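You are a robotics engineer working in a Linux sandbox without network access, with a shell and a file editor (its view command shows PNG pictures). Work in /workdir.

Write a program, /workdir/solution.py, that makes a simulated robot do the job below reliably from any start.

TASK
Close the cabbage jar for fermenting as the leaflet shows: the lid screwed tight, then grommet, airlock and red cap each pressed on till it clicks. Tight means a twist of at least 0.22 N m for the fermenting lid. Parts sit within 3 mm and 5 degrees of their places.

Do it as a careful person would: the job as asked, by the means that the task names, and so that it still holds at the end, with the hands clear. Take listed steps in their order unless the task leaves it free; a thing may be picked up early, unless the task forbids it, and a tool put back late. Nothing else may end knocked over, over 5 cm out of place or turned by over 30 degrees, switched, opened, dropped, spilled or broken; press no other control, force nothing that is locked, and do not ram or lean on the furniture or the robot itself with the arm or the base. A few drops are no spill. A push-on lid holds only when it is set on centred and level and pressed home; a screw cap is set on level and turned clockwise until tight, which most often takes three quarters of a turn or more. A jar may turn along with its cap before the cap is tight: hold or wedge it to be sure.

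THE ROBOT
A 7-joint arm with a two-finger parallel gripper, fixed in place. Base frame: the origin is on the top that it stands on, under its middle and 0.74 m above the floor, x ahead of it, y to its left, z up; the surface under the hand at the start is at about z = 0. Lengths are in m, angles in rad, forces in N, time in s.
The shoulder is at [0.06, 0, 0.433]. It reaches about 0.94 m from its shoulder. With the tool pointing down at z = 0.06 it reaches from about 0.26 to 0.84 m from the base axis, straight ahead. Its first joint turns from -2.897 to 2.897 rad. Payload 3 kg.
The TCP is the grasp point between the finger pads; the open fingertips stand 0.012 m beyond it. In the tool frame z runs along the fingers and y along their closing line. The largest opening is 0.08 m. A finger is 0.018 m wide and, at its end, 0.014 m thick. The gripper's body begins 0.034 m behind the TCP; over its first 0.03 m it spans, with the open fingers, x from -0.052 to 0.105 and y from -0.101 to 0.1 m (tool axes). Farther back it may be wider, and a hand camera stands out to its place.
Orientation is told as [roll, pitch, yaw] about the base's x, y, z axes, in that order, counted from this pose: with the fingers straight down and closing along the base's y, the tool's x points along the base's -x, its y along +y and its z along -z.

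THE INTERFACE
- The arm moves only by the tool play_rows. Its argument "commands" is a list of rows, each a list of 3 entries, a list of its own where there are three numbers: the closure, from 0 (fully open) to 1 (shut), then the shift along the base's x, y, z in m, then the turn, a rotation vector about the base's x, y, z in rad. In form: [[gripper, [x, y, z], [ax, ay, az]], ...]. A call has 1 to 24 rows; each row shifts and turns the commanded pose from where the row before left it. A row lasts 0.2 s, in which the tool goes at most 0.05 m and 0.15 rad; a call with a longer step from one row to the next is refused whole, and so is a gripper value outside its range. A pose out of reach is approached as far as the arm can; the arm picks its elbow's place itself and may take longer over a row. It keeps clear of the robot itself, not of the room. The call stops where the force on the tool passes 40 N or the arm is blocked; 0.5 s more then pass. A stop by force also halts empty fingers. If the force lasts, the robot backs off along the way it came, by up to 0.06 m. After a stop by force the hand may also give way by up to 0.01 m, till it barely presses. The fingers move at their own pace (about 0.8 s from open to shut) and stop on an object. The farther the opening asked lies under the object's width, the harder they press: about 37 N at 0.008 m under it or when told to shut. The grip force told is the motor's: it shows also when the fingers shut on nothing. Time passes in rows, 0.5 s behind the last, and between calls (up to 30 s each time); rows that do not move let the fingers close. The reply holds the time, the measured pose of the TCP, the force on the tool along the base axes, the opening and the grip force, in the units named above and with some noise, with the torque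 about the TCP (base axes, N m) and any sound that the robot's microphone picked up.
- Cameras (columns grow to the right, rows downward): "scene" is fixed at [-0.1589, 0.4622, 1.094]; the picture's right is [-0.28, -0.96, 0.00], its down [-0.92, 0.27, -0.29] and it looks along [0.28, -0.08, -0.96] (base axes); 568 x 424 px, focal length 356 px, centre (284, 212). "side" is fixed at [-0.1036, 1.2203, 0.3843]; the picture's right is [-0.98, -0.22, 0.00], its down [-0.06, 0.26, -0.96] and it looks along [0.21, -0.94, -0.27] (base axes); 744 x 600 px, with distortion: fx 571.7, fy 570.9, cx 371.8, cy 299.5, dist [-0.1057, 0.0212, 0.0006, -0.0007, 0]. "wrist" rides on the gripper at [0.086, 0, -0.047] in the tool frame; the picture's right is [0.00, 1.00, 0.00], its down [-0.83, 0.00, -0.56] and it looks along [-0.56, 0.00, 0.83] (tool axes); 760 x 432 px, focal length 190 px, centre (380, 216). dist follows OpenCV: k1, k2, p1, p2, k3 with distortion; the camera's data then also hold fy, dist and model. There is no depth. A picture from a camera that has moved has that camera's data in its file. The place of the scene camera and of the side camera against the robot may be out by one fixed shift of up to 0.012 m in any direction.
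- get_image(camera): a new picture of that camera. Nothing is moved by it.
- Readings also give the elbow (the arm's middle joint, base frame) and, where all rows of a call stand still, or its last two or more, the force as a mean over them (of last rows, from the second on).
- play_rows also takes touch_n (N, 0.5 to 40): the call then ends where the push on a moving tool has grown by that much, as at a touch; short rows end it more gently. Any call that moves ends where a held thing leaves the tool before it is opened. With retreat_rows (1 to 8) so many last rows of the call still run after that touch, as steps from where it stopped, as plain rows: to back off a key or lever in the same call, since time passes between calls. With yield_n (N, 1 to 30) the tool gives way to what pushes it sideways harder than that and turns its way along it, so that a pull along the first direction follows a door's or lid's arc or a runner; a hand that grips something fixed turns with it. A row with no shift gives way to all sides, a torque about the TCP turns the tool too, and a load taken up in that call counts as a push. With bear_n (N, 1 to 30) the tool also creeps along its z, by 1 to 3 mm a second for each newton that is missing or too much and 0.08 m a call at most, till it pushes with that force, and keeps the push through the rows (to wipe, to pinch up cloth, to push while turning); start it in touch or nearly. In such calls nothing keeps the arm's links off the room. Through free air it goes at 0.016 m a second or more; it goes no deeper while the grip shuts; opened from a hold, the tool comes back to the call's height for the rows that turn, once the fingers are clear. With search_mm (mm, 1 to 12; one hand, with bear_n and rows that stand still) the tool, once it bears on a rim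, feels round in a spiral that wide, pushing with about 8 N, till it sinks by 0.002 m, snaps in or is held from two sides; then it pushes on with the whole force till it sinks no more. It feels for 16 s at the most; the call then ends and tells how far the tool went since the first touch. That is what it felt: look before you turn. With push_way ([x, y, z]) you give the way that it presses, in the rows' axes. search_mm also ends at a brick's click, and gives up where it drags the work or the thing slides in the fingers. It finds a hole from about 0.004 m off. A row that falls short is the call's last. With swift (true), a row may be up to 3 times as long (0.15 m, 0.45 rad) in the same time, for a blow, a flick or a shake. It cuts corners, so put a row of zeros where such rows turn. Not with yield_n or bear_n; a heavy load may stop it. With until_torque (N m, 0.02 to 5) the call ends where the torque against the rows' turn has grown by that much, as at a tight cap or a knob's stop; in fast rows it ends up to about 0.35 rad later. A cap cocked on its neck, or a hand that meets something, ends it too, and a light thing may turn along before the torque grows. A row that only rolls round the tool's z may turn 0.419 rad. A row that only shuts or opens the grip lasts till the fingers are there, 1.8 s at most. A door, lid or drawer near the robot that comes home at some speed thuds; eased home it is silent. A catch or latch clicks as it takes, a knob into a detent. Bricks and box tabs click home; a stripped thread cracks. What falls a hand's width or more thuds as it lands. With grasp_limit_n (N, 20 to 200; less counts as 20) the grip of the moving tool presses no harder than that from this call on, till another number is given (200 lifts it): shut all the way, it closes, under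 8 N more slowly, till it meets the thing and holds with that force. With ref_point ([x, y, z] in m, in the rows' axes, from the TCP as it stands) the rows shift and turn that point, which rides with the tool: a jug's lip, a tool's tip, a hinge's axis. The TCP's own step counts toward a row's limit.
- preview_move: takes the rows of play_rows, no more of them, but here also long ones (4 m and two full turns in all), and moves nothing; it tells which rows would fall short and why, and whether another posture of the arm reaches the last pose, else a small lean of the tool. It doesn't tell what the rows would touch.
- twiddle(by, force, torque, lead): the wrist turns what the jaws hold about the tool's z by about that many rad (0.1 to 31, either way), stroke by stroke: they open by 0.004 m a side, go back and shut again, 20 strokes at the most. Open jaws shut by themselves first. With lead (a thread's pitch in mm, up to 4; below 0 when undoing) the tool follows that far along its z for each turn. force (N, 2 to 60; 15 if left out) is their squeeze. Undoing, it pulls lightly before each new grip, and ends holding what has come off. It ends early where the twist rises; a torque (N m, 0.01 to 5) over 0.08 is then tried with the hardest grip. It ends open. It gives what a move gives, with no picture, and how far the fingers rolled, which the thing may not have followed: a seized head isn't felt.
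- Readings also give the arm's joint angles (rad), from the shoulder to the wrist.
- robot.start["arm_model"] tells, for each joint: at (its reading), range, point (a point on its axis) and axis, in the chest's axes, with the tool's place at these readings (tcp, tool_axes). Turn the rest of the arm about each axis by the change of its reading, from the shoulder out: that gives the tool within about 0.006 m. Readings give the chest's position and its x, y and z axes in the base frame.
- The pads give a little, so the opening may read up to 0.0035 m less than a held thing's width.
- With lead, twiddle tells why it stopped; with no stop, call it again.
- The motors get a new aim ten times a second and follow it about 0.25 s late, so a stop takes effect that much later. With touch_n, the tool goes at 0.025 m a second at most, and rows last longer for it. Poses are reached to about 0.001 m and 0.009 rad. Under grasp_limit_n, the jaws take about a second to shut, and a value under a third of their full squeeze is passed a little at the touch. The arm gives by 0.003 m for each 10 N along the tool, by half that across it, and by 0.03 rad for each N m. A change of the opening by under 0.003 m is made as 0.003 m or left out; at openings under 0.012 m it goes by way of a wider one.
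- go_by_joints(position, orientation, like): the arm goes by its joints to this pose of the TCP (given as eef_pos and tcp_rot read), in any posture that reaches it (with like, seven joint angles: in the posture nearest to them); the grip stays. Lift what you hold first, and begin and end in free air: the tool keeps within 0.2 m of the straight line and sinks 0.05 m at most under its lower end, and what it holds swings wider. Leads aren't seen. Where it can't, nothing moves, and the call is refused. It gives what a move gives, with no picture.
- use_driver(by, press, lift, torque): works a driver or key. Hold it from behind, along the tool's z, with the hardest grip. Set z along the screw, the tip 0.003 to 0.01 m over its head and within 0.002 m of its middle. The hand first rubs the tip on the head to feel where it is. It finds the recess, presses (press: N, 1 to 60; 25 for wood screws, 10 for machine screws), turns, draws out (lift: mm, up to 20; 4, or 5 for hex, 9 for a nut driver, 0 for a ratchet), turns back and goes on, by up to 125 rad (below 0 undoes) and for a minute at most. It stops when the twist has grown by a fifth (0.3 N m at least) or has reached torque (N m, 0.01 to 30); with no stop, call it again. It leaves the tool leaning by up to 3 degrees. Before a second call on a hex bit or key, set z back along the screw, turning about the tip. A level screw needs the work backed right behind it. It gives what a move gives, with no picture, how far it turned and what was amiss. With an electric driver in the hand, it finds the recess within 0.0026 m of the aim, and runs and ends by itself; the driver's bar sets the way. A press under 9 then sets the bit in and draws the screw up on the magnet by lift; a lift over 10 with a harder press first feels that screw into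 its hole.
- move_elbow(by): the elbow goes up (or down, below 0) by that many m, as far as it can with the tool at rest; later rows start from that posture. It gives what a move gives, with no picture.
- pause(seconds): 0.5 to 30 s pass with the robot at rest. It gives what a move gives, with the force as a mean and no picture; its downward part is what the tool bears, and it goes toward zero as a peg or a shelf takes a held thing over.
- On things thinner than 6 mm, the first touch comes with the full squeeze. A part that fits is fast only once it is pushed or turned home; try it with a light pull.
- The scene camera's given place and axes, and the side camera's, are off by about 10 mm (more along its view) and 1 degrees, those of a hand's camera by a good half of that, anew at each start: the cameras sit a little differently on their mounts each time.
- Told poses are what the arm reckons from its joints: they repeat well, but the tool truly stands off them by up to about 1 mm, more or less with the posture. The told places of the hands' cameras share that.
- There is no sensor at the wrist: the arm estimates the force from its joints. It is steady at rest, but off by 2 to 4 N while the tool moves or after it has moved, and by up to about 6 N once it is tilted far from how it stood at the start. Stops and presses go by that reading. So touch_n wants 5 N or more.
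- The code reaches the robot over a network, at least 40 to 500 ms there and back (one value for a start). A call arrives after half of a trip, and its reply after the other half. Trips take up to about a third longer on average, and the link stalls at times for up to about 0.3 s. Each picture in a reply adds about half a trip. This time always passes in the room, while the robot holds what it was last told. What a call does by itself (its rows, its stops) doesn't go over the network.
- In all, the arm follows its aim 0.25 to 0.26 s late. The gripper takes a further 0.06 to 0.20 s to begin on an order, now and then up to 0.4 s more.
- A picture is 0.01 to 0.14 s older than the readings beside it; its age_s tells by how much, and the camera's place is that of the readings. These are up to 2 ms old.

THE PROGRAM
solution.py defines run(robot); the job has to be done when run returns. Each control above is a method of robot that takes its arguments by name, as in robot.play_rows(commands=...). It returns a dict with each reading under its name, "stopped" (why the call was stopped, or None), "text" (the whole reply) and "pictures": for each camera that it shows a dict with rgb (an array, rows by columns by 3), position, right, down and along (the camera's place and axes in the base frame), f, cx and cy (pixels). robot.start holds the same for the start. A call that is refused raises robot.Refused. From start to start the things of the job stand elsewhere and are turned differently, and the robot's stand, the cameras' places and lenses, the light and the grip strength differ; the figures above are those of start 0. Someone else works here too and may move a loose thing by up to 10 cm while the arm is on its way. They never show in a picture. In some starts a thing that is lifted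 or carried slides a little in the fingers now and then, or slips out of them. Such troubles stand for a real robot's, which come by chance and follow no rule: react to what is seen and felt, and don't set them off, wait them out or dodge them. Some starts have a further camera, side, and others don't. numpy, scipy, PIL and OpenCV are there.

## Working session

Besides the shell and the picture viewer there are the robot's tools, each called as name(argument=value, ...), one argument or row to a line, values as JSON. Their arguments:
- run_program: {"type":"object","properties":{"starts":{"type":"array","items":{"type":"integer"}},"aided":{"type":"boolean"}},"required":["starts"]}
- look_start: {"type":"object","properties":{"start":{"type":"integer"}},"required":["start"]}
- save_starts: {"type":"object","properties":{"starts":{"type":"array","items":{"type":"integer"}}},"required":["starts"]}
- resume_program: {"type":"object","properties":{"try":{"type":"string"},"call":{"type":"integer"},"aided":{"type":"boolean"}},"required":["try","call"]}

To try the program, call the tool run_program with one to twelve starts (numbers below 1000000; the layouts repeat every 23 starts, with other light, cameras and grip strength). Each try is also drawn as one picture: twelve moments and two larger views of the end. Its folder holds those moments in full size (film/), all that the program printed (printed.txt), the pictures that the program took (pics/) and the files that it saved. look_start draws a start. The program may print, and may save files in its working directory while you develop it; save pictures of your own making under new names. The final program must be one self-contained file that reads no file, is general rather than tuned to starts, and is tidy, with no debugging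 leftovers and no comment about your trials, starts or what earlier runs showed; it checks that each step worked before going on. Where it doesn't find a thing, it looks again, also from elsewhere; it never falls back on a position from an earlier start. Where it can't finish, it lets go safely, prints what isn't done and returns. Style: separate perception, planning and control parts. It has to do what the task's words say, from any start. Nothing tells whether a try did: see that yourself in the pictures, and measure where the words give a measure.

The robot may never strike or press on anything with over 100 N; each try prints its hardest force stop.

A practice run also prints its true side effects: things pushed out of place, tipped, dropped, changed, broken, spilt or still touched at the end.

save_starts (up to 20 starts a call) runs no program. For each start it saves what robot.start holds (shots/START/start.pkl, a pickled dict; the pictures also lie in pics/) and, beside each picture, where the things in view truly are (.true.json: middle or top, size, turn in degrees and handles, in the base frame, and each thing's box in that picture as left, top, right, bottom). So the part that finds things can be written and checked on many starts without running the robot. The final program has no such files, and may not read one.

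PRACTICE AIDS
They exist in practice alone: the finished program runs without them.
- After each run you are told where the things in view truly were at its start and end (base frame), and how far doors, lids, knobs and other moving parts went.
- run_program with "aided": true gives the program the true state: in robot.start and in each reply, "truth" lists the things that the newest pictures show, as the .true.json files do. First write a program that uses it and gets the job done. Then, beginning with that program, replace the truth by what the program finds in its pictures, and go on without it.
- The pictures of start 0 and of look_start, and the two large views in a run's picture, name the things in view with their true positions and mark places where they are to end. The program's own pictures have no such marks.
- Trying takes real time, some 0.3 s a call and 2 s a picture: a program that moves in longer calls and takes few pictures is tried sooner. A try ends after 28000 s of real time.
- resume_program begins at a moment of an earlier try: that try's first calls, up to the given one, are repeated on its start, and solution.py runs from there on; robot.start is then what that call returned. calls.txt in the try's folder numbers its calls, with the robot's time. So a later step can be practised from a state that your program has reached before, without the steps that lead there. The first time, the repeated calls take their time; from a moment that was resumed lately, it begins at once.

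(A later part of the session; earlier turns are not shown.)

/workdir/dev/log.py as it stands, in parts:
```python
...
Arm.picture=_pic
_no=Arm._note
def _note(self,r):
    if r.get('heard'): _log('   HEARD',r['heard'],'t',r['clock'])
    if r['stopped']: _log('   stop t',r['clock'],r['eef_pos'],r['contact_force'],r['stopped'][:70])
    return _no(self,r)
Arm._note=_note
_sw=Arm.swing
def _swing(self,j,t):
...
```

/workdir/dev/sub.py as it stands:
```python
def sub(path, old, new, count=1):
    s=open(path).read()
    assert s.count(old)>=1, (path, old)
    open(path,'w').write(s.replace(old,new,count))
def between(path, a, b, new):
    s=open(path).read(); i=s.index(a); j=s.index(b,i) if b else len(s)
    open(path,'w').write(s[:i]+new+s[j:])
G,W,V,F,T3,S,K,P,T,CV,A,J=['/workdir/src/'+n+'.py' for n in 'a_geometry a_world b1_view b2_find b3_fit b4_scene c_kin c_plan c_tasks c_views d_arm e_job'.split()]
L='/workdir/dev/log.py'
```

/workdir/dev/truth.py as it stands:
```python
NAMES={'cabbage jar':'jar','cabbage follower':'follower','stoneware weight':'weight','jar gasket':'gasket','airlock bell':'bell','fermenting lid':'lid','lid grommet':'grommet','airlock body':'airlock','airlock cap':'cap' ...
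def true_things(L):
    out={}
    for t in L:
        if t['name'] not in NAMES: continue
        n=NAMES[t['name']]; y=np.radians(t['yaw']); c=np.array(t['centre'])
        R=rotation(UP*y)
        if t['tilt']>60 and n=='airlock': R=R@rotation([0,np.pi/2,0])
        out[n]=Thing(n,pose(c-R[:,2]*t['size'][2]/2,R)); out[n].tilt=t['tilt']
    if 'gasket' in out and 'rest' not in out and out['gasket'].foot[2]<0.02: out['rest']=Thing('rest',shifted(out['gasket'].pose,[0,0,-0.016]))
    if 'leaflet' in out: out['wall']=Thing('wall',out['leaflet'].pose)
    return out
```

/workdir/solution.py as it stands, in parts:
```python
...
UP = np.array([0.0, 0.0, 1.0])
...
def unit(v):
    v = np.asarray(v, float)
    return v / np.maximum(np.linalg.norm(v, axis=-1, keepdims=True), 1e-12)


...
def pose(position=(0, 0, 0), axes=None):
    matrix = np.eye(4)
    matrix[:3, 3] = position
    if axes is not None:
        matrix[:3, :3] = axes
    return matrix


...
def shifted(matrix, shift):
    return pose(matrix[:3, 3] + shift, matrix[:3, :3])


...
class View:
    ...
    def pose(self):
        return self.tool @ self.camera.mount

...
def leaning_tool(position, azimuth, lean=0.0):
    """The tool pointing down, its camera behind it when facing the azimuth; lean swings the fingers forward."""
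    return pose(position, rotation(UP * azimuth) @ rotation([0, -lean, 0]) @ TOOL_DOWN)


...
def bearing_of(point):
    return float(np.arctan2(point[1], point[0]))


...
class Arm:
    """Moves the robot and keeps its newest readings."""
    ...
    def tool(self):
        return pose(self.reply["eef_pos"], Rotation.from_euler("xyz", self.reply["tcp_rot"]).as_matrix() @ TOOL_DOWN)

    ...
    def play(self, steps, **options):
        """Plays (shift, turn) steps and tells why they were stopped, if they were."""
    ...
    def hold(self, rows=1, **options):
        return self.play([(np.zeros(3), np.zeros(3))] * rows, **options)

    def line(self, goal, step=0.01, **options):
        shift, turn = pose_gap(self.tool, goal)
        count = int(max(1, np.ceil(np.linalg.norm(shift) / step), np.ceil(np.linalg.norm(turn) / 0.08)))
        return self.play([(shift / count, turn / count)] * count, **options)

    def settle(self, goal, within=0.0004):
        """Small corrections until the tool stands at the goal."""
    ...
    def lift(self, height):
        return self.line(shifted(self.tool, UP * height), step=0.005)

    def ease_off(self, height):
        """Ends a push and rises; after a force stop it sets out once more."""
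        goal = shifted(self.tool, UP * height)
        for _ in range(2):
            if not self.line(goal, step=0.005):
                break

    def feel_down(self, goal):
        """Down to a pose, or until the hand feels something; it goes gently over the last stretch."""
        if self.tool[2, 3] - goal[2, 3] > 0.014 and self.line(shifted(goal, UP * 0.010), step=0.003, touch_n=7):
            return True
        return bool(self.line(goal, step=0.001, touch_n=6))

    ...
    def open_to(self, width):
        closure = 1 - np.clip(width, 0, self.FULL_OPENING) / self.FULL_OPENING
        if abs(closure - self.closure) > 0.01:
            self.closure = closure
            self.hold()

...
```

```bash
cd /workdir && grep -E "^(press_home|take|set_on|let_go|inspect)|HEARD|bear|stop" runs/029_start7/printed.txt | sed -n '/press_home grommet/,$p' | cut -c1-110 | head -48; awk '$2>=674 && $2<=682' runs/029_start7/calls.txt; awk '$2>=800 && $2<=812' runs/029_start7/calls.txt
```

```text
press_home grommet t 569.2 [0.4232 0.1503 0.2408]
   stop t 581.0 [0.4231, 0.1507, 0.1934] [1.8, 1.1, -0.8] stopped in row 8: the force on the tool changed by a
   bear {'bear_n': 10} [0.4238, 0.1507, 0.1931] [-0.1, -0.1, 10.6]
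   bear {'bear_n': 16} [0.424, 0.1507, 0.193] [-4.0, 0.6, 16.3]
   HEARD snap t 586.9
   bear {'bear_n': 22} [0.4234, 0.1509, 0.1922] [-3.7, -1.1, 22.1]
   bear {'bear_n': 27} [0.4238, 0.1509, 0.1922] [-6.7, 0.0, 29.2]
   stop t 589.9 [0.4243, 0.1512, 0.1921] [-1.0, 2.0, 1.4] stopped in row 2: the force on the tool passed its l
take airlock t 592.1 [0.4236 0.151  0.2219]
set_on_jar airlock t 614.2 [ 0.6948 -0.1854  0.0899]
   stop t 631.1 [0.4245, 0.1501, 0.2281] [6.1, 2.5, -2.5] stopped in row 6: the force on the tool changed by a
let_go t 631.1 [0.4245 0.1501 0.2281]
inspect airlock t 634.6 [0.4242 0.1501 0.2672]
press_home airlock t 647.8 [0.4235 0.1505 0.3012]
   stop t 666.0 [0.4245, 0.1505, 0.2533] [0.6, 0.5, 1.2] stopped in row 9: the force on the tool changed by as
   bear {'bear_n': 10} [0.4245, 0.1505, 0.253] [1.8, 1.8, 10.0]
   HEARD snap t 669.9
   bear {'bear_n': 16} [0.4245, 0.1509, 0.2521] [-0.9, -0.1, 14.7]
   bear {'bear_n': 22} [0.4247, 0.151, 0.252] [-3.0, -1.1, 22.3]
   bear {'bear_n': 27} [0.425, 0.1509, 0.252] [-7.0, -0.7, 28.3]
   stop t 674.9 [0.4256, 0.1512, 0.2522] [-0.1, 1.2, 2.1] stopped in row 2: the force on the tool passed its l
take bell t 676.9 [0.4251 0.1509 0.2816]
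set_on_jar bell t 701.3 [ 0.4404 -0.203   0.108 ]
   stop t 720.8 [0.4261, 0.1523, 0.2524] [0.9, 1.2, -0.4] stopped in row 8: the force on the tool changed by a
let_go t 721.7 [0.4261 0.1521 0.2549]
inspect bell t 725.7 [0.4258 0.1521 0.3023]
take cap t 737.8 [0.4236 0.1507 0.2851]
set_on_jar cap t 764.1 [ 0.6638 -0.0864  0.0849]
   stop t 779.3 [0.4244, 0.1497, 0.2461] [0.3, 0.7, 1.7] stopped in row 8: the force on the tool changed by as
let_go t 779.3 [0.4244 0.1497 0.2461]
inspect cap t 782.8 [0.4243 0.1496 0.2748]
press_home cap t 795.4 [0.4234 0.1506 0.3052]
   HEARD snap t 809.5
   stop t 809.5 [0.4248, 0.1501, 0.2566] [0.6, -0.4, 1.0] stopped in row 10: the force on the tool changed by 
   bear {'bear_n': 10} [0.4247, 0.1501, 0.2564] [-2.1, 0.3, 9.1]
   bear {'bear_n': 16} [0.4247, 0.1501, 0.2561] [-0.8, -0.1, 17.6]
   bear {'bear_n': 22} [0.4252, 0.1504, 0.256] [-4.8, -1.3, 22.8]
   bear {'bear_n': 27} [0.4252, 0.1505, 0.256] [-4.5, -3.4, 27.6]
   stop t 818.4 [0.4256, 0.1509, 0.2562] [1.2, 2.0, 2.1] stopped in row 2: the force on the tool passed its li
410 674.9 s play_rows
411 676.9 s play_rows
412 678.9 s play_rows
413 681.1 s go_by_joints
492 802.0 s go_by_joints
493 804.0 s go_by_joints
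494 805.0 s go_by_joints
495 806.8 s play_rows
496 809.5 s play_rows
497 811.4 s play_rows
```

```bash
cd /workdir && cat > dev/probe_pry.py <<'EOF'
def run(robot):
    arm=Arm(robot); Z=np.zeros(3)
    def T():
        o=robot.get_image(camera='wrist'); return {NAMES.get(t['name']):t for t in o['truth']}
    def z():
        t=T(); return {k:(t[k]['centre'],t[k]['tilt']) for k in ('airlock','grommet') if k in t}
    def rep(tag): print(tag,arm.reply.get('heard'),arm.reply['eef_pos'],arm.reply.get('mean force'),arm.reply['wrist_torque'])
    arm.open_to(0.044); t=T(); R=arm.tool[:3,:3]; y=R[:,1]*(1,1,0); print(y)
    c=np.array(t['airlock']['centre'])*(1,1,0)
    goal=pose(c+UP*0.246,R)
    arm.line(goal,step=0.004); arm.settle(goal); arm.line(shifted(goal,y*0.003))
    for i in range(16):
        arm.play([(y*0.0004,Z),(Z,Z),(Z,Z),(Z,Z)]); rep('side')
        if arm.reply.get('heard'): break
    print(z())
    def press():
        arm.lift(0.012); arm.open_to(0.022); g=pose(c+UP*0.258,R); arm.line(g); arm.settle(g); arm.feel_down(shifted(g,-UP*0.009))
        for f in (10,16,22,27,30):
            arm.hold(6,bear_n=f); rep(f)
        arm.hold(4,bear_n=10); arm.lift(0.008)
    arm.line(goal); press()
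    for h in (0.002,0.006):
        arm.open_to(0.046); arm.line(goal); arm.settle(goal); arm.open_to(0.033); arm.hold(2)
        arm.line(shifted(arm.tool,UP*h),step=0.001); arm.hold(3); rep('lifted'); print(z()); arm.open_to(0.046); print(z())
        press()
EOF
cat src/*.py dev/truth.py dev/probe_pry.py > solution.py; echo 'import atexit' >> solution.py
```

```text
(no output)
```

resume_program(
  try="runs/029_start7",
  call=411,
  aided=true,
)

```text
start 7: the program ran to its end; ended at 784 s after 80 calls; force stops 2, the hardest at 40 N; side effects: none; picture: runs/032_start7/film.png
truly, at the start (base frame, m): cabbage jar middle [0.425, 0.15, 0.075], turned -111.0 degrees; cabbage follower middle [0.224, 0.053, 0.023], turned 171.0 degrees; stoneware weight middle [0.029, 0.403, 0.014], turned -121.0 degrees; jar gasket middle [0.3, 0.406, 0.018], turned -29.0 degrees; airlock bell middle [0.442, -0.204, 0.018], turned -126.0 degrees; fermenting lid middle [0.575, 0.022, 0.019], turned -35.0 degrees; lid grommet middle [0.356, -0.083, 0.009], turned 0.0 degrees; airlock body middle [0.709, -0.207, 0.018], turned 122.0 degrees; airlock cap middle [0.665, -0.086, 0.006], turned -140.0 degrees; gasket rest middle [0.3, 0.406, 0.008], turned -29.0 degrees
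truly, at the end (base frame, m): cabbage jar middle [0.425, 0.15, 0.075], turned -111.0 degrees; cabbage follower middle [0.426, 0.15, 0.115], turned -89.0 degrees; stoneware weight middle [0.425, 0.149, 0.111], turned 118.0 degrees; jar gasket middle [0.425, 0.15, 0.132], turned -69.0 degrees; airlock bell middle [0.442, -0.204, 0.018], turned -126.0 degrees; fermenting lid middle [0.425, 0.15, 0.153], turned -25.0 degrees; lid grommet middle [0.425, 0.15, 0.171], turned 179.0 degrees; airlock body middle [0.425, 0.15, 0.201], turned 43.0 degrees; airlock cap middle [0.665, -0.086, 0.006], turned -140.0 degrees; airlock block middle [0.474, -0.106, 0.012], turned -45.0 degrees; gasket rest middle [0.3, 0.405, 0.008], turned -29.0 degrees; sauerkraut leaflet middle [0.818, 0.057, 0.133], turned -44.0 degrees
[ 0.50086048 -0.86552804  0.        ]
side None [0.4269, 0.1467, 0.2458] [0.75, 0.29, -1.13] [0.0, 0.09, -0.07]
side None [0.4269, 0.1467, 0.2458] [0.8, 0.31, -1.13] [-0.01, 0.06, -0.07]
side None [0.4269, 0.1467, 0.2458] [0.8, 0.3, -1.14] [0.0, 0.08, -0.08]
side pop [0.427, 0.1462, 0.2467] [0.85, -0.11, -1.42] [0.18, 0.06, -0.1]
{'airlock': ([0.425, 0.15, 0.201], 0), 'grommet': ([0.425, 0.15, 0.171], 0)}
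10 None [0.4257, 0.1507, 0.252] [-1.33, -1.09, 9.73] [-0.01, 0.33, -0.07]
16 None [0.4259, 0.1505, 0.252] [-1.5, -0.36, 15.49] [0.04, 0.38, -0.06]
22 None [0.4259, 0.1506, 0.252] [-2.13, -1.83, 21.22] [0.01, 0.42, -0.07]
27 None [0.4261, 0.1507, 0.2519] [-3.76, -2.97, 26.59] [0.0, 0.44, -0.07]
30 None [0.4262, 0.1507, 0.2519] [-5.18, -3.59, 30.36] [-0.02, 0.44, -0.08]
lifted None [0.4249, 0.1496, 0.2483] [0.17, -0.19, -0.09] [0.08, -0.06, -0.12]
{'airlock': ([0.425, 0.15, 0.203], 0), 'grommet': ([0.425, 0.15, 0.173], 0)}
{'airlock': ([0.425, 0.15, 0.202], 0), 'grommet': ([0.425, 0.15, 0.172], 0)}
10 None [0.426, 0.1497, 0.2533] [0.17, 1.85, 8.73] [0.02, 0.11, 0.13]
16 None [0.4268, 0.1506, 0.2527] [-0.64, 0.64, 15.39] [-0.03, 0.08, 0.01]
22 snap [0.4266, 0.1499, 0.2519] [-2.3, -0.7, 21.39] [-0.13, 0.18, 0.08]
27 None [0.4268, 0.1499, 0.2519] [-4.11, -1.89, 26.62] [-0.16, 0.21, 0.09]
30 None [0.427, 0.1499, 0.2519] [-5.1, -2.39, 30.0] [-0.16, 0.25, 0.11]
lifted None [0.4255, 0.1498, 0.2513] [2.27, 0.85, 0.16] [0.08, 0.12, 0.02]
{'airlock': ([0.425, 0.15, 0.207], 0), 'grommet': ([0.425, 0.15, 0.177], 0)}
{'airlock': ([0.425, 0.15, 0.202], 0), 'grommet': ([0.425, 0.15, 0.172], 0)}
10 None [0.4258, 0.1503, 0.2533] [-0.23, 1.63, 9.56] [-0.09, 0.12, -0.09]
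16 snap [0.4264, 0.1508, 0.2519] [0.48, 0.7, 14.91] [-0.16, 0.27, -0.03]
22 None [0.4265, 0.1506, 0.2518] [-0.41, 1.1, 21.22] [-0.1, 0.31, -0.06]
27 None [0.4266, 0.1507, 0.2518] [-2.7, -0.59, 26.37] [-0.16, 0.34, -0.05]
30 None [0.4268, 0.1506, 0.2518] [-3.16, 0.4, 29.49] [-0.12, 0.37, -0.03]
```

```bash
cd /workdir && head -22 runs/032_start7/printed.txt
```

```text
[ 0.50086048 -0.86552804  0.        ]
side None [0.4269, 0.1467, 0.2458] [0.75, 0.29, -1.13] [0.0, 0.09, -0.07]
side None [0.4269, 0.1467, 0.2458] [0.8, 0.31, -1.13] [-0.01, 0.06, -0.07]
side None [0.4269, 0.1467, 0.2458] [0.8, 0.3, -1.14] [0.0, 0.08, -0.08]
side pop [0.427, 0.1462, 0.2467] [0.85, -0.11, -1.42] [0.18, 0.06, -0.1]
{'airlock': ([0.425, 0.15, 0.201], 0), 'grommet': ([0.425, 0.15, 0.171], 0)}
10 None [0.4257, 0.1507, 0.252] [-1.33, -1.09, 9.73] [-0.01, 0.33, -0.07]
16 None [0.4259, 0.1505, 0.252] [-1.5, -0.36, 15.49] [0.04, 0.38, -0.06]
22 None [0.4259, 0.1506, 0.252] [-2.13, -1.83, 21.22] [0.01, 0.42, -0.07]
27 None [0.4261, 0.1507, 0.2519] [-3.76, -2.97, 26.59] [0.0, 0.44, -0.07]
30 None [0.4262, 0.1507, 0.2519] [-5.18, -3.59, 30.36] [-0.02, 0.44, -0.08]
lifted None [0.4249, 0.1496, 0.2483] [0.17, -0.19, -0.09] [0.08, -0.06, -0.12]
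{'airlock': ([0.425, 0.15, 0.203], 0), 'grommet': ([0.425, 0.15, 0.173], 0)}
{'airlock': ([0.425, 0.15, 0.202], 0), 'grommet': ([0.425, 0.15, 0.172], 0)}
10 None [0.426, 0.1497, 0.2533] [0.17, 1.85, 8.73] [0.02, 0.11, 0.13]
16 None [0.4268, 0.1506, 0.2527] [-0.64, 0.64, 15.39] [-0.03, 0.08, 0.01]
22 snap [0.4266, 0.1499, 0.2519] [-2.3, -0.7, 21.39] [-0.13, 0.18, 0.08]
27 None [0.4268, 0.1499, 0.2519] [-4.11, -1.89, 26.62] [-0.16, 0.21, 0.09]
30 None [0.427, 0.1499, 0.2519] [-5.1, -2.39, 30.0] [-0.16, 0.25, 0.11]
lifted None [0.4255, 0.1498, 0.2513] [2.27, 0.85, 0.16] [0.08, 0.12, 0.02]
{'airlock': ([0.425, 0.15, 0.207], 0), 'grommet': ([0.425, 0.15, 0.177], 0)}
{'airlock': ([0.425, 0.15, 0.202], 0), 'grommet': ([0.425, 0.15, 0.172], 0)}
```

```bash
cd /workdir && cat > dev/press.py <<'EOF'
import sys,glob,re,numpy as np
np.set_printoptions(precision=1,suppress=True,linewidth=200)
for d in sorted(glob.glob(f'/workdir/runs/{sys.argv[1]}_start*'),key=lambda x:int(x.split('start')[1])):
    cur=None
    for l in open(d+'/printed.txt').read().splitlines()+['end']:
        if re.match(r'[a-z]',l):
            if cur: print(cur)
            cur=None
            if l.startswith('press_home'): cur='%3s %-4s'%(d.split('start')[1],l.split()[1][:4]); p0=None
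        elif cur:
            v=[np.array(eval(x)) for x in re.findall(r'\[[^\]]*,[^\]]*\]',l)]
            if 'HEARD' in l: cur+=' '+l.split()[1].upper()+('+POP' if ', pop' in l else '')
            elif len(v)>=2 and (p0 is None or 'bear' in l):
                b=np.arctan2(v[0][1],v[0][0]); R=np.array([[np.cos(b),np.sin(b)],[-np.sin(b),np.cos(b)]])
                if p0 is None: p0=v[0]; cur+=' r%.2f'%np.hypot(*p0[:2])
                f=R@v[1][:2]; m=R@(v[0]-p0)[:2]*1000
                cur+=' |%2.0f f%+.0f,%+.0f d%+.1f,%+.1f'%(v[1][2],*f,*m)
EOF
python3 dev/press.py 029 | grep -v grom
```

```text
  0 airl r0.50 | 2 f-1,-1 d+0.0,+0.0 |10 f-3,-1 d+0.6,-0.0 |16 f-3,-1 d+1.2,-0.1 SNAP |22 f-6,-1 d+0.6,-0.0 |26 f-8,-3 d+0.8,+0.1
  0 cap  SNAP r0.50 | 1 f-2,-0 d+0.0,+0.0 |10 f-3,+0 d+0.1,-0.2 POP |16 f-4,+0 d+0.6,-0.1 |21 f-5,+1 d+0.8,-0.1 |27 f-6,+0 d+1.6,-0.0
  1 airl r0.46 |-0 f+1,+1 d+0.0,+0.0 |11 f-1,+2 d+1.0,-0.5 SNAP |14 f-5,+1 d+0.7,-0.5 |22 f-7,+1 d+1.0,-0.5 |26 f-5,+0 d+1.1,-0.4
  1 cap  r0.46 | 2 f-1,+1 d+0.0,+0.0 |10 f-1,+1 d+0.2,-0.2 SNAP,+POP |16 f-3,-1 d+0.5,+0.0 |23 f-5,-0 d+1.3,+0.1 |28 f-5,-0 d+1.2,-0.2
  3 airl r0.69 | 2 f-1,-1 d+0.0,+0.0 |10 f-1,-0 d+0.1,-0.0 |17 f-4,-0 d+0.7,+0.1 SNAP |22 f-5,-1 d+1.0,-0.6 |26 f-7,-1 d+1.1,-0.7
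  3 cap  SNAP r0.69 | 2 f+0,-1 d+0.0,+0.0 |10 f-1,-2 d+0.1,+0.2 |15 f-3,-0 d+0.4,-0.1 POP |23 f-4,-1 d+1.6,-0.2 |26 f-4,-1 d+1.5,-0.2
  5 airl r0.64 | 3 f+0,-0 d+0.0,+0.0 | 9 f+0,-1 d+0.3,+0.0 |16 f-2,+0 d+1.1,-0.4 SNAP |21 f-6,-1 d+1.2,-0.8 |27 f-8,-1 d+1.4,-0.7
  5 cap  SNAP r0.64 | 4 f+0,-0 d+0.0,+0.0 |10 f-0,-1 d+0.1,+0.2 |15 f-2,-1 d+0.5,+0.2 POP |22 f-4,-1 d+1.1,-0.0 |27 f-5,+0 d+1.4,-0.1
  6 airl r0.69 | 1 f-0,+2 d+0.0,+0.0 | 9 f-2,+2 d+0.1,+0.2 |16 f-3,+2 d+0.8,+0.5 SNAP |22 f-7,+1 d+0.6,+0.6 |27 f-10,+1 d+1.1,+0.4
  6 cap  r0.69 | 1 f+1,+1 d+0.0,+0.0 POP |10 f-1,+2 d+0.9,+0.1 |16 f-3,+2 d+0.9,-0.0 |21 f-3,+1 d+1.3,-0.0 |27 f-4,+1 d+2.0,+0.1
  7 airl r0.45 | 1 f+1,+0 d+0.0,+0.0 |10 f+2,+1 d+0.0,+0.0 SNAP |15 f-1,+0 d+0.1,+0.4 |22 f-3,-0 d+0.4,+0.4 |28 f-7,+2 d+0.6,+0.2
  7 cap  SNAP r0.45 | 1 f+0,-1 d+0.0,+0.0 | 9 f-2,+1 d-0.1,+0.0 |18 f-1,+0 d-0.1,+0.0 |23 f-5,+0 d+0.5,+0.1 |28 f-5,-2 d+0.5,+0.2
  8 airl r0.38 | 1 f+1,+1 d+0.0,+0.0 |11 f+0,-1 d+0.4,+0.3 |16 f+0,-0 d+0.8,+0.4 SNAP |22 f-1,-0 d+0.6,+0.4 |27 f-3,-1 d+0.8,+0.4
  8 cap  r0.38 | 0 f+1,+0 d+0.0,+0.0 SNAP |10 f-1,-2 d+0.3,+0.5 POP |13 f-1,-0 d+0.6,+0.5 |23 f-3,-0 d+1.4,+0.6 |29 f-4,+0 d+2.3,+0.5
 10 airl r0.43 | 1 f+1,-1 d+0.0,+0.0 |10 f-1,-2 d+0.6,+0.0 |16 f-2,-1 d+0.6,-0.2 SNAP |21 f-6,-1 d+0.8,-0.2 |26 f-6,-0 d+1.0,-0.2
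 10 cap  r0.43 | 2 f-0,-2 d+0.0,+0.0 SNAP | 8 f-2,-2 d+0.4,+0.0 |16 f-3,-2 d+0.8,+0.4 |20 f-4,-1 d+0.9,+0.3 |25 f-5,-3 d+1.1,+0.4
 21 airl r0.44 |-0 f-1,-1 d+0.0,+0.0 |11 f-2,-0 d+0.3,-0.0 |16 f-3,-0 d+0.4,+0.0 SNAP |25 f-7,-3 d-0.0,+0.4 |26 f-6,-0 d+0.1,+0.3
 21 cap  r0.44 | 2 f-1,+2 d+0.0,+0.0 | 8 f-1,+2 d+0.2,-0.1 |16 f-3,+0 d+0.5,+0.2 |21 f-3,+1 d+0.5,+0.0 |27 f-7,+1 d+1.0,+0.3
```

```bash
cd /workdir && cat > dev/probe_pop.py <<'EOF'
def run(robot):
    arm=Arm(robot); Z=np.zeros(3)
    o=robot.get_image(camera='wrist'); t={NAMES.get(t['name']):t for t in o['truth']}
    c=np.array(t['cap']['centre'])*(1,1,0); out=unit(c); b=bearing_of(c); side=np.cross(UP,out)
    rng=np.random.default_rng(0)
    def goto(g): arm.line(g,step=0.01); arm.settle(g)
    def press(k,az,forces,w=0,until=None,off=0):
        arm.open_to(w); g=leaning_tool(c+UP*0.262+off*out+rng.normal(0,0.0008,3)*(1,1,0),b+az); goto(shifted(g,UP*0.01)); goto(g)
        ev=''; arm.line(shifted(g,-UP*0.009),step=0.0006,touch_n=5)
        if arm.reply.get('heard'): ev+=' touch:'+str(arm.reply['heard'])
        for f in forces:
            arm.hold(5,bear_n=f,push_way=unit(-UP-k*out).tolist()); F=np.array(arm.reply['contact_force'])
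            ev+=' %d(%+.0f,%+.0f)'%(f,F@out,F@side)
            if arm.reply.get('heard'):
                ev+=str(arm.reply['heard']).upper()
                break
        arm.line(shifted(arm.tool,unit(UP+k*out)*0.016),step=0.002)
        if arm.reply.get('heard'): ev+=' off:'+str(arm.reply['heard']).upper()
        return ev
    def reset():
        for _ in range(4):
            arm.open_to(0.055); g=leaning_tool(c+UP*0.247,b); goto(shifted(g,UP*0.02)); goto(g); arm.open_to(0.039); arm.hold(2); arm.line(shifted(arm.tool,UP*0.004),step=0.001); arm.open_to(0.055); arm.lift(0.02)
            ev=press(0.3,0,(8,12,15,18,21,24,27,30)); print('    reset',ev)
            if 'SNAP' in ev and 'POP' not in ev: return
    for k,az,w in [(0.3,0,0),(0.3,1.2,0),(0.15,0,0),(0.45,0,0),(0,0,0),(0.6,0,0),(0.3,0,0.014),(0.3,-1.2,0),(0.3,0,0)]:
        ev=press(k,az,(8,12,16,20,25,30),w); print(k,az,w,ev)
        if 'POP' in ev.upper(): reset()
EOF
cat src/*.py dev/truth.py dev/probe_pop.py > solution.py
```

```text
(no output)
```

resume_program(
  try="runs/029_start7",
  call=503,
  aided=true,
)

```text
start 7: the program ran to its end; ended at 1457 s after 357 calls; force stops 0; side effects: none; picture: runs/033_start7/film.png
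truly, at the start (base frame, m): cabbage jar middle [0.425, 0.15, 0.075], turned -111.0 degrees; cabbage follower middle [0.224, 0.053, 0.023], turned 171.0 degrees; stoneware weight middle [0.029, 0.403, 0.014], turned -121.0 degrees; jar gasket middle [0.3, 0.406, 0.018], turned -29.0 degrees; airlock bell middle [0.442, -0.204, 0.018], turned -126.0 degrees; fermenting lid middle [0.575, 0.022, 0.019], turned -35.0 degrees; lid grommet middle [0.356, -0.083, 0.009], turned 0.0 degrees; airlock body middle [0.709, -0.207, 0.018], turned 122.0 degrees; airlock cap middle [0.665, -0.086, 0.006], turned -140.0 degrees; gasket rest middle [0.3, 0.406, 0.008], turned -29.0 degrees
truly, at the end (base frame, m): cabbage jar middle [0.425, 0.151, 0.075], turned -111.0 degrees; cabbage follower middle [0.426, 0.15, 0.115], turned -89.0 degrees; stoneware weight middle [0.425, 0.15, 0.111], turned 118.0 degrees; jar gasket middle [0.425, 0.15, 0.132], turned -69.0 degrees; airlock bell middle [0.427, 0.153, 0.209], turned -83.0 degrees; fermenting lid middle [0.425, 0.151, 0.153], turned -25.0 degrees; lid grommet middle [0.425, 0.151, 0.172], turned 177.0 degrees; airlock body middle [0.425, 0.151, 0.202], turned 41.0 degrees; airlock cap middle [0.426, 0.151, 0.24], turned 148.0 degrees; airlock block middle [0.474, -0.106, 0.012], turned -45.0 degrees; gasket rest middle [0.3, 0.405, 0.008], turned -29.0 degrees
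0.3 0 0  8(+3,+1) 12(+2,+3) 16(+2,+0) 20(+2,+1) 25(+1,+0) 30(+3,+0)
0.3 1.2 0  8(+2,+1) 12(+2,+1) 16(+2,+1) 20(+2,+1) 25(+1,+1) 30(+1,+1)
0.15 0 0  8(+2,-1) 12(+2,-1)POP
    reset  8(+0,-0) 12(+1,-0) 15(+0,-0) 18(+0,-0) 21(+0,-0) 24(+0,-0) 27(+0,-0) 30(+0,-0)
    reset  8(+2,-1) 12(+1,+0) 15(+1,-0) 18(+1,+2) 21(+0,-2) 24(-1,-3) 27(-1,-4) 30(-2,-6)
    reset  8(+1,-0) 12(+2,+1) 15(+2,+1) 18(-1,-3) 21(-2,-3) 24(-3,-4) 27(-2,-4) 30(-4,-4)
    reset  8(+0,-1) 12(-0,-1) 15(-3,-1) 18(-4,-2) 21(-4,-2) 24(-5,-3) 27(-5,-3) 30(-6,-4)
0.45 0 0  8(+3,-0) 12(+1,+1) 16(+1,-1) 20(+1,-1) 25(-1,-4) 30(-4,-6)
0 0 0  8(+1,+0) 12(+2,+0) 16(+2,+0) 20(+1,+0) 25(+1,+0) 30(+1,+0)
0.6 0 0  8(+3,+0) 12(+3,+0) 16(+3,+0) 20(+3,+0) 25(+3,+0) 30(+3,+0)
0.3 0 0.014  8(+1,+1) 12(+1,+1) 16(+2,+2) 20(+1,-3) 25(-3,-4) 30(-2,-5)
0.3 -1.2 0  8(+1,+0) 12(+1,-0) 16(-1,-2) 20(-2,-3) 25(-3,-3) 30(-3,-4)
0.3 0 0  8(+2,-0) 12(+2,-0) 16(+2,-0) 20(+2,-0) 25(+2,-0) 30(+2,-0)
```

```bash
cd /workdir && python3 - <<'EOF'
exec(open('/workdir/dev/sub.py').read())
p='/workdir/dev/probe_pop.py'
sub(p,"ev+=' %d(%+.0f,%+.0f)'%(f,F@out,F@side)","ev+=' %d(%+.0f,%+.0f,%.0f;%.1f)'%(f,F@out,F@side,F[2],arm.tool[2,3]*1000-250)")
sub(p,"[(0.3,0,0),(0.3,1.2,0),(0.15,0,0),(0.45,0,0),(0,0,0),(0.6,0,0),(0.3,0,0.014),(0.3,-1.2,0),(0.3,0,0)]","[(0.3,0,0),(0.3,1.2,0),(0.3,0,0.004),(0.15,0,0)]")
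sub(p,"for _ in range(4):","for _ in range(2):")
sub(p,"        for f in forces:","        ev+=' T%.1f'%(arm.tool[2,3]*1000-250)\n        for f in forces:")
EOF
cat src/*.py dev/truth.py dev/probe_pop.py > solution.py
```

```text
(no output)
```

resume_program(
  try="runs/029_start7",
  call=503,
  aided=true,
)

```text
start 7: the program ran to its end; ended at 1133 s after 177 calls; force stops 0; side effects: kraut cap is still touched; picture: runs/034_start7/film.png
truly, at the start (base frame, m): cabbage jar middle [0.425, 0.15, 0.075], turned -111.0 degrees; cabbage follower middle [0.224, 0.053, 0.023], turned 171.0 degrees; stoneware weight middle [0.029, 0.403, 0.014], turned -121.0 degrees; jar gasket middle [0.3, 0.406, 0.018], turned -29.0 degrees; airlock bell middle [0.442, -0.204, 0.018], turned -126.0 degrees; fermenting lid middle [0.575, 0.022, 0.019], turned -35.0 degrees; lid grommet middle [0.356, -0.083, 0.009], turned 0.0 degrees; airlock body middle [0.709, -0.207, 0.018], turned 122.0 degrees; airlock cap middle [0.665, -0.086, 0.006], turned -140.0 degrees; gasket rest middle [0.3, 0.406, 0.008], turned -29.0 degrees
truly, at the end (base frame, m): cabbage jar middle [0.425, 0.15, 0.075], turned -111.0 degrees; cabbage follower middle [0.425, 0.15, 0.115], turned -89.0 degrees; stoneware weight middle [0.425, 0.15, 0.111], turned 118.0 degrees; jar gasket middle [0.425, 0.15, 0.132], turned -69.0 degrees; airlock bell middle [0.426, 0.152, 0.209], turned -85.0 degrees; fermenting lid middle [0.425, 0.15, 0.153], turned -25.0 degrees; lid grommet middle [0.425, 0.151, 0.172], turned 176.0 degrees; airlock body middle [0.424, 0.15, 0.202], turned 40.0 degrees; airlock cap middle [0.424, 0.149, 0.24], turned 148.0 degrees; airlock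 block middle [0.474, -0.106, 0.012], turned -45.0 degrees; gasket rest middle [0.3, 0.405, 0.008], turned -29.0 degrees
0.3 0 0  T40.7 8(+3,+2,1;29.8) 12(+1,+3,-0;13.9) 16(+2,+0,0;-9.9) 20(+2,+0,1;-30.1) 25(+2,+1,-1;-51.6) 30(+3,+1,-1;-80.4)
0.3 1.2 0  T8.7 8(+3,+1,-2;-0.4) 12(+1,+1,-0;-2.6) 16(+1,+0,-1;-5.6) 20(+1,+0,-0;-7.5) 25(+2,+1,-1;-9.6) 30(+1,+1,-2;-11.9)
0.3 0 0.004  T13.2 8(+0,+0,-1;13.2) 12(+0,+0,-1;13.2) 16(+0,+1,-1;13.2) 20(+0,+0,-1;13.2) 25(+0,+0,-1;13.2) 30(+0,+0,-1;13.2)
0.15 0 0  T15.1 8(+2,-0,2;3.8) 12(+5,+1,12;3.1) 16(-2,-1,18;2.1)POP
    reset  T30.9 8(-0,-0,0;17.5) 12(+1,+0,-1;-0.3) 15(+2,+0,-1;-23.6) 18(+1,+1,0;-51.2) 21(+1,-2,16;-63.0) 24(-1,-4,24;-64.2) 27(-2,-6,29;-64.3) 30(-1,-6,30;-65.2)
    reset  T12.8 8(+2,-0,-1;0.0) 12(+1,+1,-1;-20.0) 15(+0,+1,-0;-43.2) 18(-1,-2,11;-60.3) 21(-2,-3,22;-62.6) 24(-2,-3,25;-63.1) 27(-2,-4,28;-63.6) 30(-3,-4,32;-64.4)
```

```bash
cd /workdir && python3 - <<'EOF'
exec(open('/workdir/dev/sub.py').read())
p='/workdir/dev/probe_pop.py'
sub(p,"b=bearing_of(c);","b=bearing_of(-arm.tool[:3,0]); print(b-bearing_of(c),arm.joints);")
sub(p,"[(0.3,0,0),(0.3,1.2,0),(0.3,0,0.004),(0.15,0,0)]","[(0.3,0,0),(0.3,0.3,0),(0.45,0,0),(0.15,0,0),(0,0,0),(0.3,-0.3,0)]")
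sub(p,"arm.line(g,step=0.01); arm.settle(g)","arm.line(g,step=0.01); arm.settle(g); assert np.abs(arm.tool-g).max()<0.02,(arm.reply['text'],g)")
EOF
cat src/*.py dev/truth.py dev/probe_pop.py > solution.py
```

```text
(no output)
```

resume_program(
  try="runs/029_start7",
  call=503,
  aided=true,
)

```text
start 7: the program ran to its end; ended at 969 s after 96 calls; force stops 1, the hardest at 40 N; side effects: none; picture: runs/035_start7/film.png
truly, at the start (base frame, m): cabbage jar middle [0.425, 0.15, 0.075], turned -111.0 degrees; cabbage follower middle [0.224, 0.053, 0.023], turned 171.0 degrees; stoneware weight middle [0.029, 0.403, 0.014], turned -121.0 degrees; jar gasket middle [0.3, 0.406, 0.018], turned -29.0 degrees; airlock bell middle [0.442, -0.204, 0.018], turned -126.0 degrees; fermenting lid middle [0.575, 0.022, 0.019], turned -35.0 degrees; lid grommet middle [0.356, -0.083, 0.009], turned 0.0 degrees; airlock body middle [0.709, -0.207, 0.018], turned 122.0 degrees; airlock cap middle [0.665, -0.086, 0.006], turned -140.0 degrees; gasket rest middle [0.3, 0.406, 0.008], turned -29.0 degrees
truly, at the end (base frame, m): cabbage jar middle [0.425, 0.15, 0.075], turned -111.0 degrees; cabbage follower middle [0.426, 0.15, 0.115], turned -89.0 degrees; stoneware weight middle [0.426, 0.149, 0.111], turned 118.0 degrees; jar gasket middle [0.425, 0.15, 0.132], turned -69.0 degrees; airlock bell middle [0.428, 0.153, 0.208], turned -88.0 degrees; fermenting lid middle [0.425, 0.15, 0.153], turned -25.0 degrees; lid grommet middle [0.425, 0.15, 0.171], turned 173.0 degrees; airlock body middle [0.425, 0.15, 0.201], turned 37.0 degrees; airlock cap middle [0.426, 0.15, 0.238], turned 144.0 degrees; airlock block middle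 [0.474, -0.106, 0.012], turned -45.0 degrees; gasket rest middle [0.3, 0.405, 0.008], turned -29.0 degrees; sauerkraut leaflet middle [0.818, 0.057, 0.133], turned -44.0 degrees
-2.9662926144540442 [ 0.414 -0.3   -0.024  2.697 -0.016  0.742 -3.253]
0.3 0 0  T6.4 8(+3,+0,7;6.2) 12(+2,+0,11;6.2) 16(+3,+1,16;6.3) 20(+3,+0,19;6.3) 25(+2,+1,25;6.2) 30(+2,-1,30;6.1)
0.3 0.3 0  T6.5 8(+2,+1,8;6.3) 12(+0,+1,11;6.2) 16(+1,+2,16;6.2) 20(+1,+0,20;6.1) 25(+1,+1,25;6.0) 30(-1,-1,32;6.0)
0.45 0 0  T7.7 8(+3,+1,7;7.5) 12(+3,+1,11;7.3) 16(+4,+1,16;7.2) 20(+4,+1,20;7.0) 25(+7,+1,24;6.2) 30(+7,+1,30;6.2)
0.15 0 0  T6.5 8(-0,-1,9;6.3) 12(+0,+0,11;6.3) 16(-2,+0,16;6.2) 20(-1,+2,20;6.1) 25(-2,+1,25;6.1) 30(-4,-0,33;5.9)
0 0 0  T6.3 8(+1,-1,9;6.1) 12(-0,-1,12;6.1) 16(-0,-1,15;6.0) 20(-1,-1,20;5.9) 25(-3,-1,25;6.1) 30(-3,-0,30;6.1)
0.3 -0.3 0  T6.5 8(+2,+1,6;6.3) 12(+1,+1,12;6.2) 16(+2,+1,18;6.2) 20(+2,+1,21;6.1) 25(+1,+2,28;6.0) 30(+1,+0,30;6.0)
```

```bash
cd /workdir && python3 - <<'EOF'
exec(open('/workdir/dev/sub.py').read())
p='/workdir/dev/probe_pop.py'
sub(p,"def run(robot):","""_no=Arm._note
def _note(self,r):
    if r.get('heard'): print('   HEARD',r['heard'],r['clock'],r['eef_pos'],r['contact_force'])
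    if '40 N' in (r['stopped'] or ''): print('   40N',r['clock'],r['eef_pos'])
    return _no(self,r)
Arm._note=_note
def run(robot):""")
open(p,'a').write('''    arm.open_to(0.055); g=leaning_tool(c+UP*0.247,b); goto(shifted(g,UP*0.02)); goto(g); arm.open_to(0.039); arm.hold(2); arm.line(shifted(arm.tool,UP*0.008),step=0.001)
''')
EOF
cat src/*.py dev/truth.py dev/probe_pop.py > solution.py
```

```text
(no output)
```

resume_program(
  try="runs/029_start7",
  call=503,
  aided=true,
)

```text
start 7: the program ran to its end; ended at 984 s after 108 calls; force stops 1, the hardest at 40 N; side effects: kraut cap is still touched; picture: runs/036_start7/film.png
truly, at the start (base frame, m): cabbage jar middle [0.425, 0.15, 0.075], turned -111.0 degrees; cabbage follower middle [0.224, 0.053, 0.023], turned 171.0 degrees; stoneware weight middle [0.029, 0.403, 0.014], turned -121.0 degrees; jar gasket middle [0.3, 0.406, 0.018], turned -29.0 degrees; airlock bell middle [0.442, -0.204, 0.018], turned -126.0 degrees; fermenting lid middle [0.575, 0.022, 0.019], turned -35.0 degrees; lid grommet middle [0.356, -0.083, 0.009], turned 0.0 degrees; airlock body middle [0.709, -0.207, 0.018], turned 122.0 degrees; airlock cap middle [0.665, -0.086, 0.006], turned -140.0 degrees; gasket rest middle [0.3, 0.406, 0.008], turned -29.0 degrees
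truly, at the end (base frame, m): cabbage jar middle [0.425, 0.15, 0.075], turned -111.0 degrees; cabbage follower middle [0.426, 0.15, 0.115], turned -89.0 degrees; stoneware weight middle [0.426, 0.149, 0.111], turned 118.0 degrees; jar gasket middle [0.425, 0.15, 0.132], turned -69.0 degrees; airlock bell middle [0.427, 0.153, 0.215], turned -87.0 degrees; fermenting lid middle [0.425, 0.15, 0.153], turned -25.0 degrees; lid grommet middle [0.425, 0.15, 0.178], turned 173.0 degrees; airlock body middle [0.425, 0.15, 0.208], turned 37.0 degrees; airlock cap middle [0.425, 0.15, 0.246], turned 145.0 degrees; airlock block middle [0.474, -0.106, 0.012], turned -45.0 degrees; gasket rest middle [0.3, 0.405, 0.008], turned -29.0 degrees; sauerkraut leaflet middle [0.818, 0.057, 0.133], turned -44.0 degrees
-2.9662926144540442 [ 0.414 -0.3   -0.024  2.697 -0.016  0.742 -3.253]
0.3 0 0  T6.4 8(+3,+0,7;6.2) 12(+2,+0,11;6.2) 16(+3,+1,16;6.3) 20(+3,+0,19;6.3) 25(+2,+1,25;6.2) 30(+2,-1,30;6.1)
   40N 872.8 [0.4254, 0.1504, 0.2565]
0.3 0.3 0  T6.5 8(+2,+1,8;6.3) 12(+0,+1,11;6.2) 16(+1,+2,16;6.2) 20(+1,+0,20;6.1) 25(+1,+1,25;6.0) 30(-1,-1,32;6.0)
   HEARD pop 874.3 [0.4262, 0.1515, 0.2713] [0.3, 1.0, 0.0]
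0.45 0 0  T7.7 8(+3,+1,7;7.5) 12(+3,+1,11;7.3) 16(+4,+1,16;7.2) 20(+4,+1,20;7.0) 25(+7,+1,24;6.2) 30(+7,+1,30;6.2)
0.15 0 0  T6.5 8(-0,-1,9;6.3) 12(+0,+0,11;6.3) 16(-2,+0,16;6.2) 20(-1,+2,20;6.1) 25(-2,+1,25;6.1) 30(-4,-0,33;5.9)
0 0 0  T6.3 8(+1,-1,9;6.1) 12(-0,-1,12;6.1) 16(-0,-1,15;6.0) 20(-1,-1,20;5.9) 25(-3,-1,25;6.1) 30(-3,-0,30;6.1)
0.3 -0.3 0  T6.5 8(+2,+1,6;6.3) 12(+1,+1,12;6.2) 16(+2,+1,18;6.2) 20(+2,+1,21;6.1) 25(+1,+2,28;6.0) 30(+1,+0,30;6.0)
```

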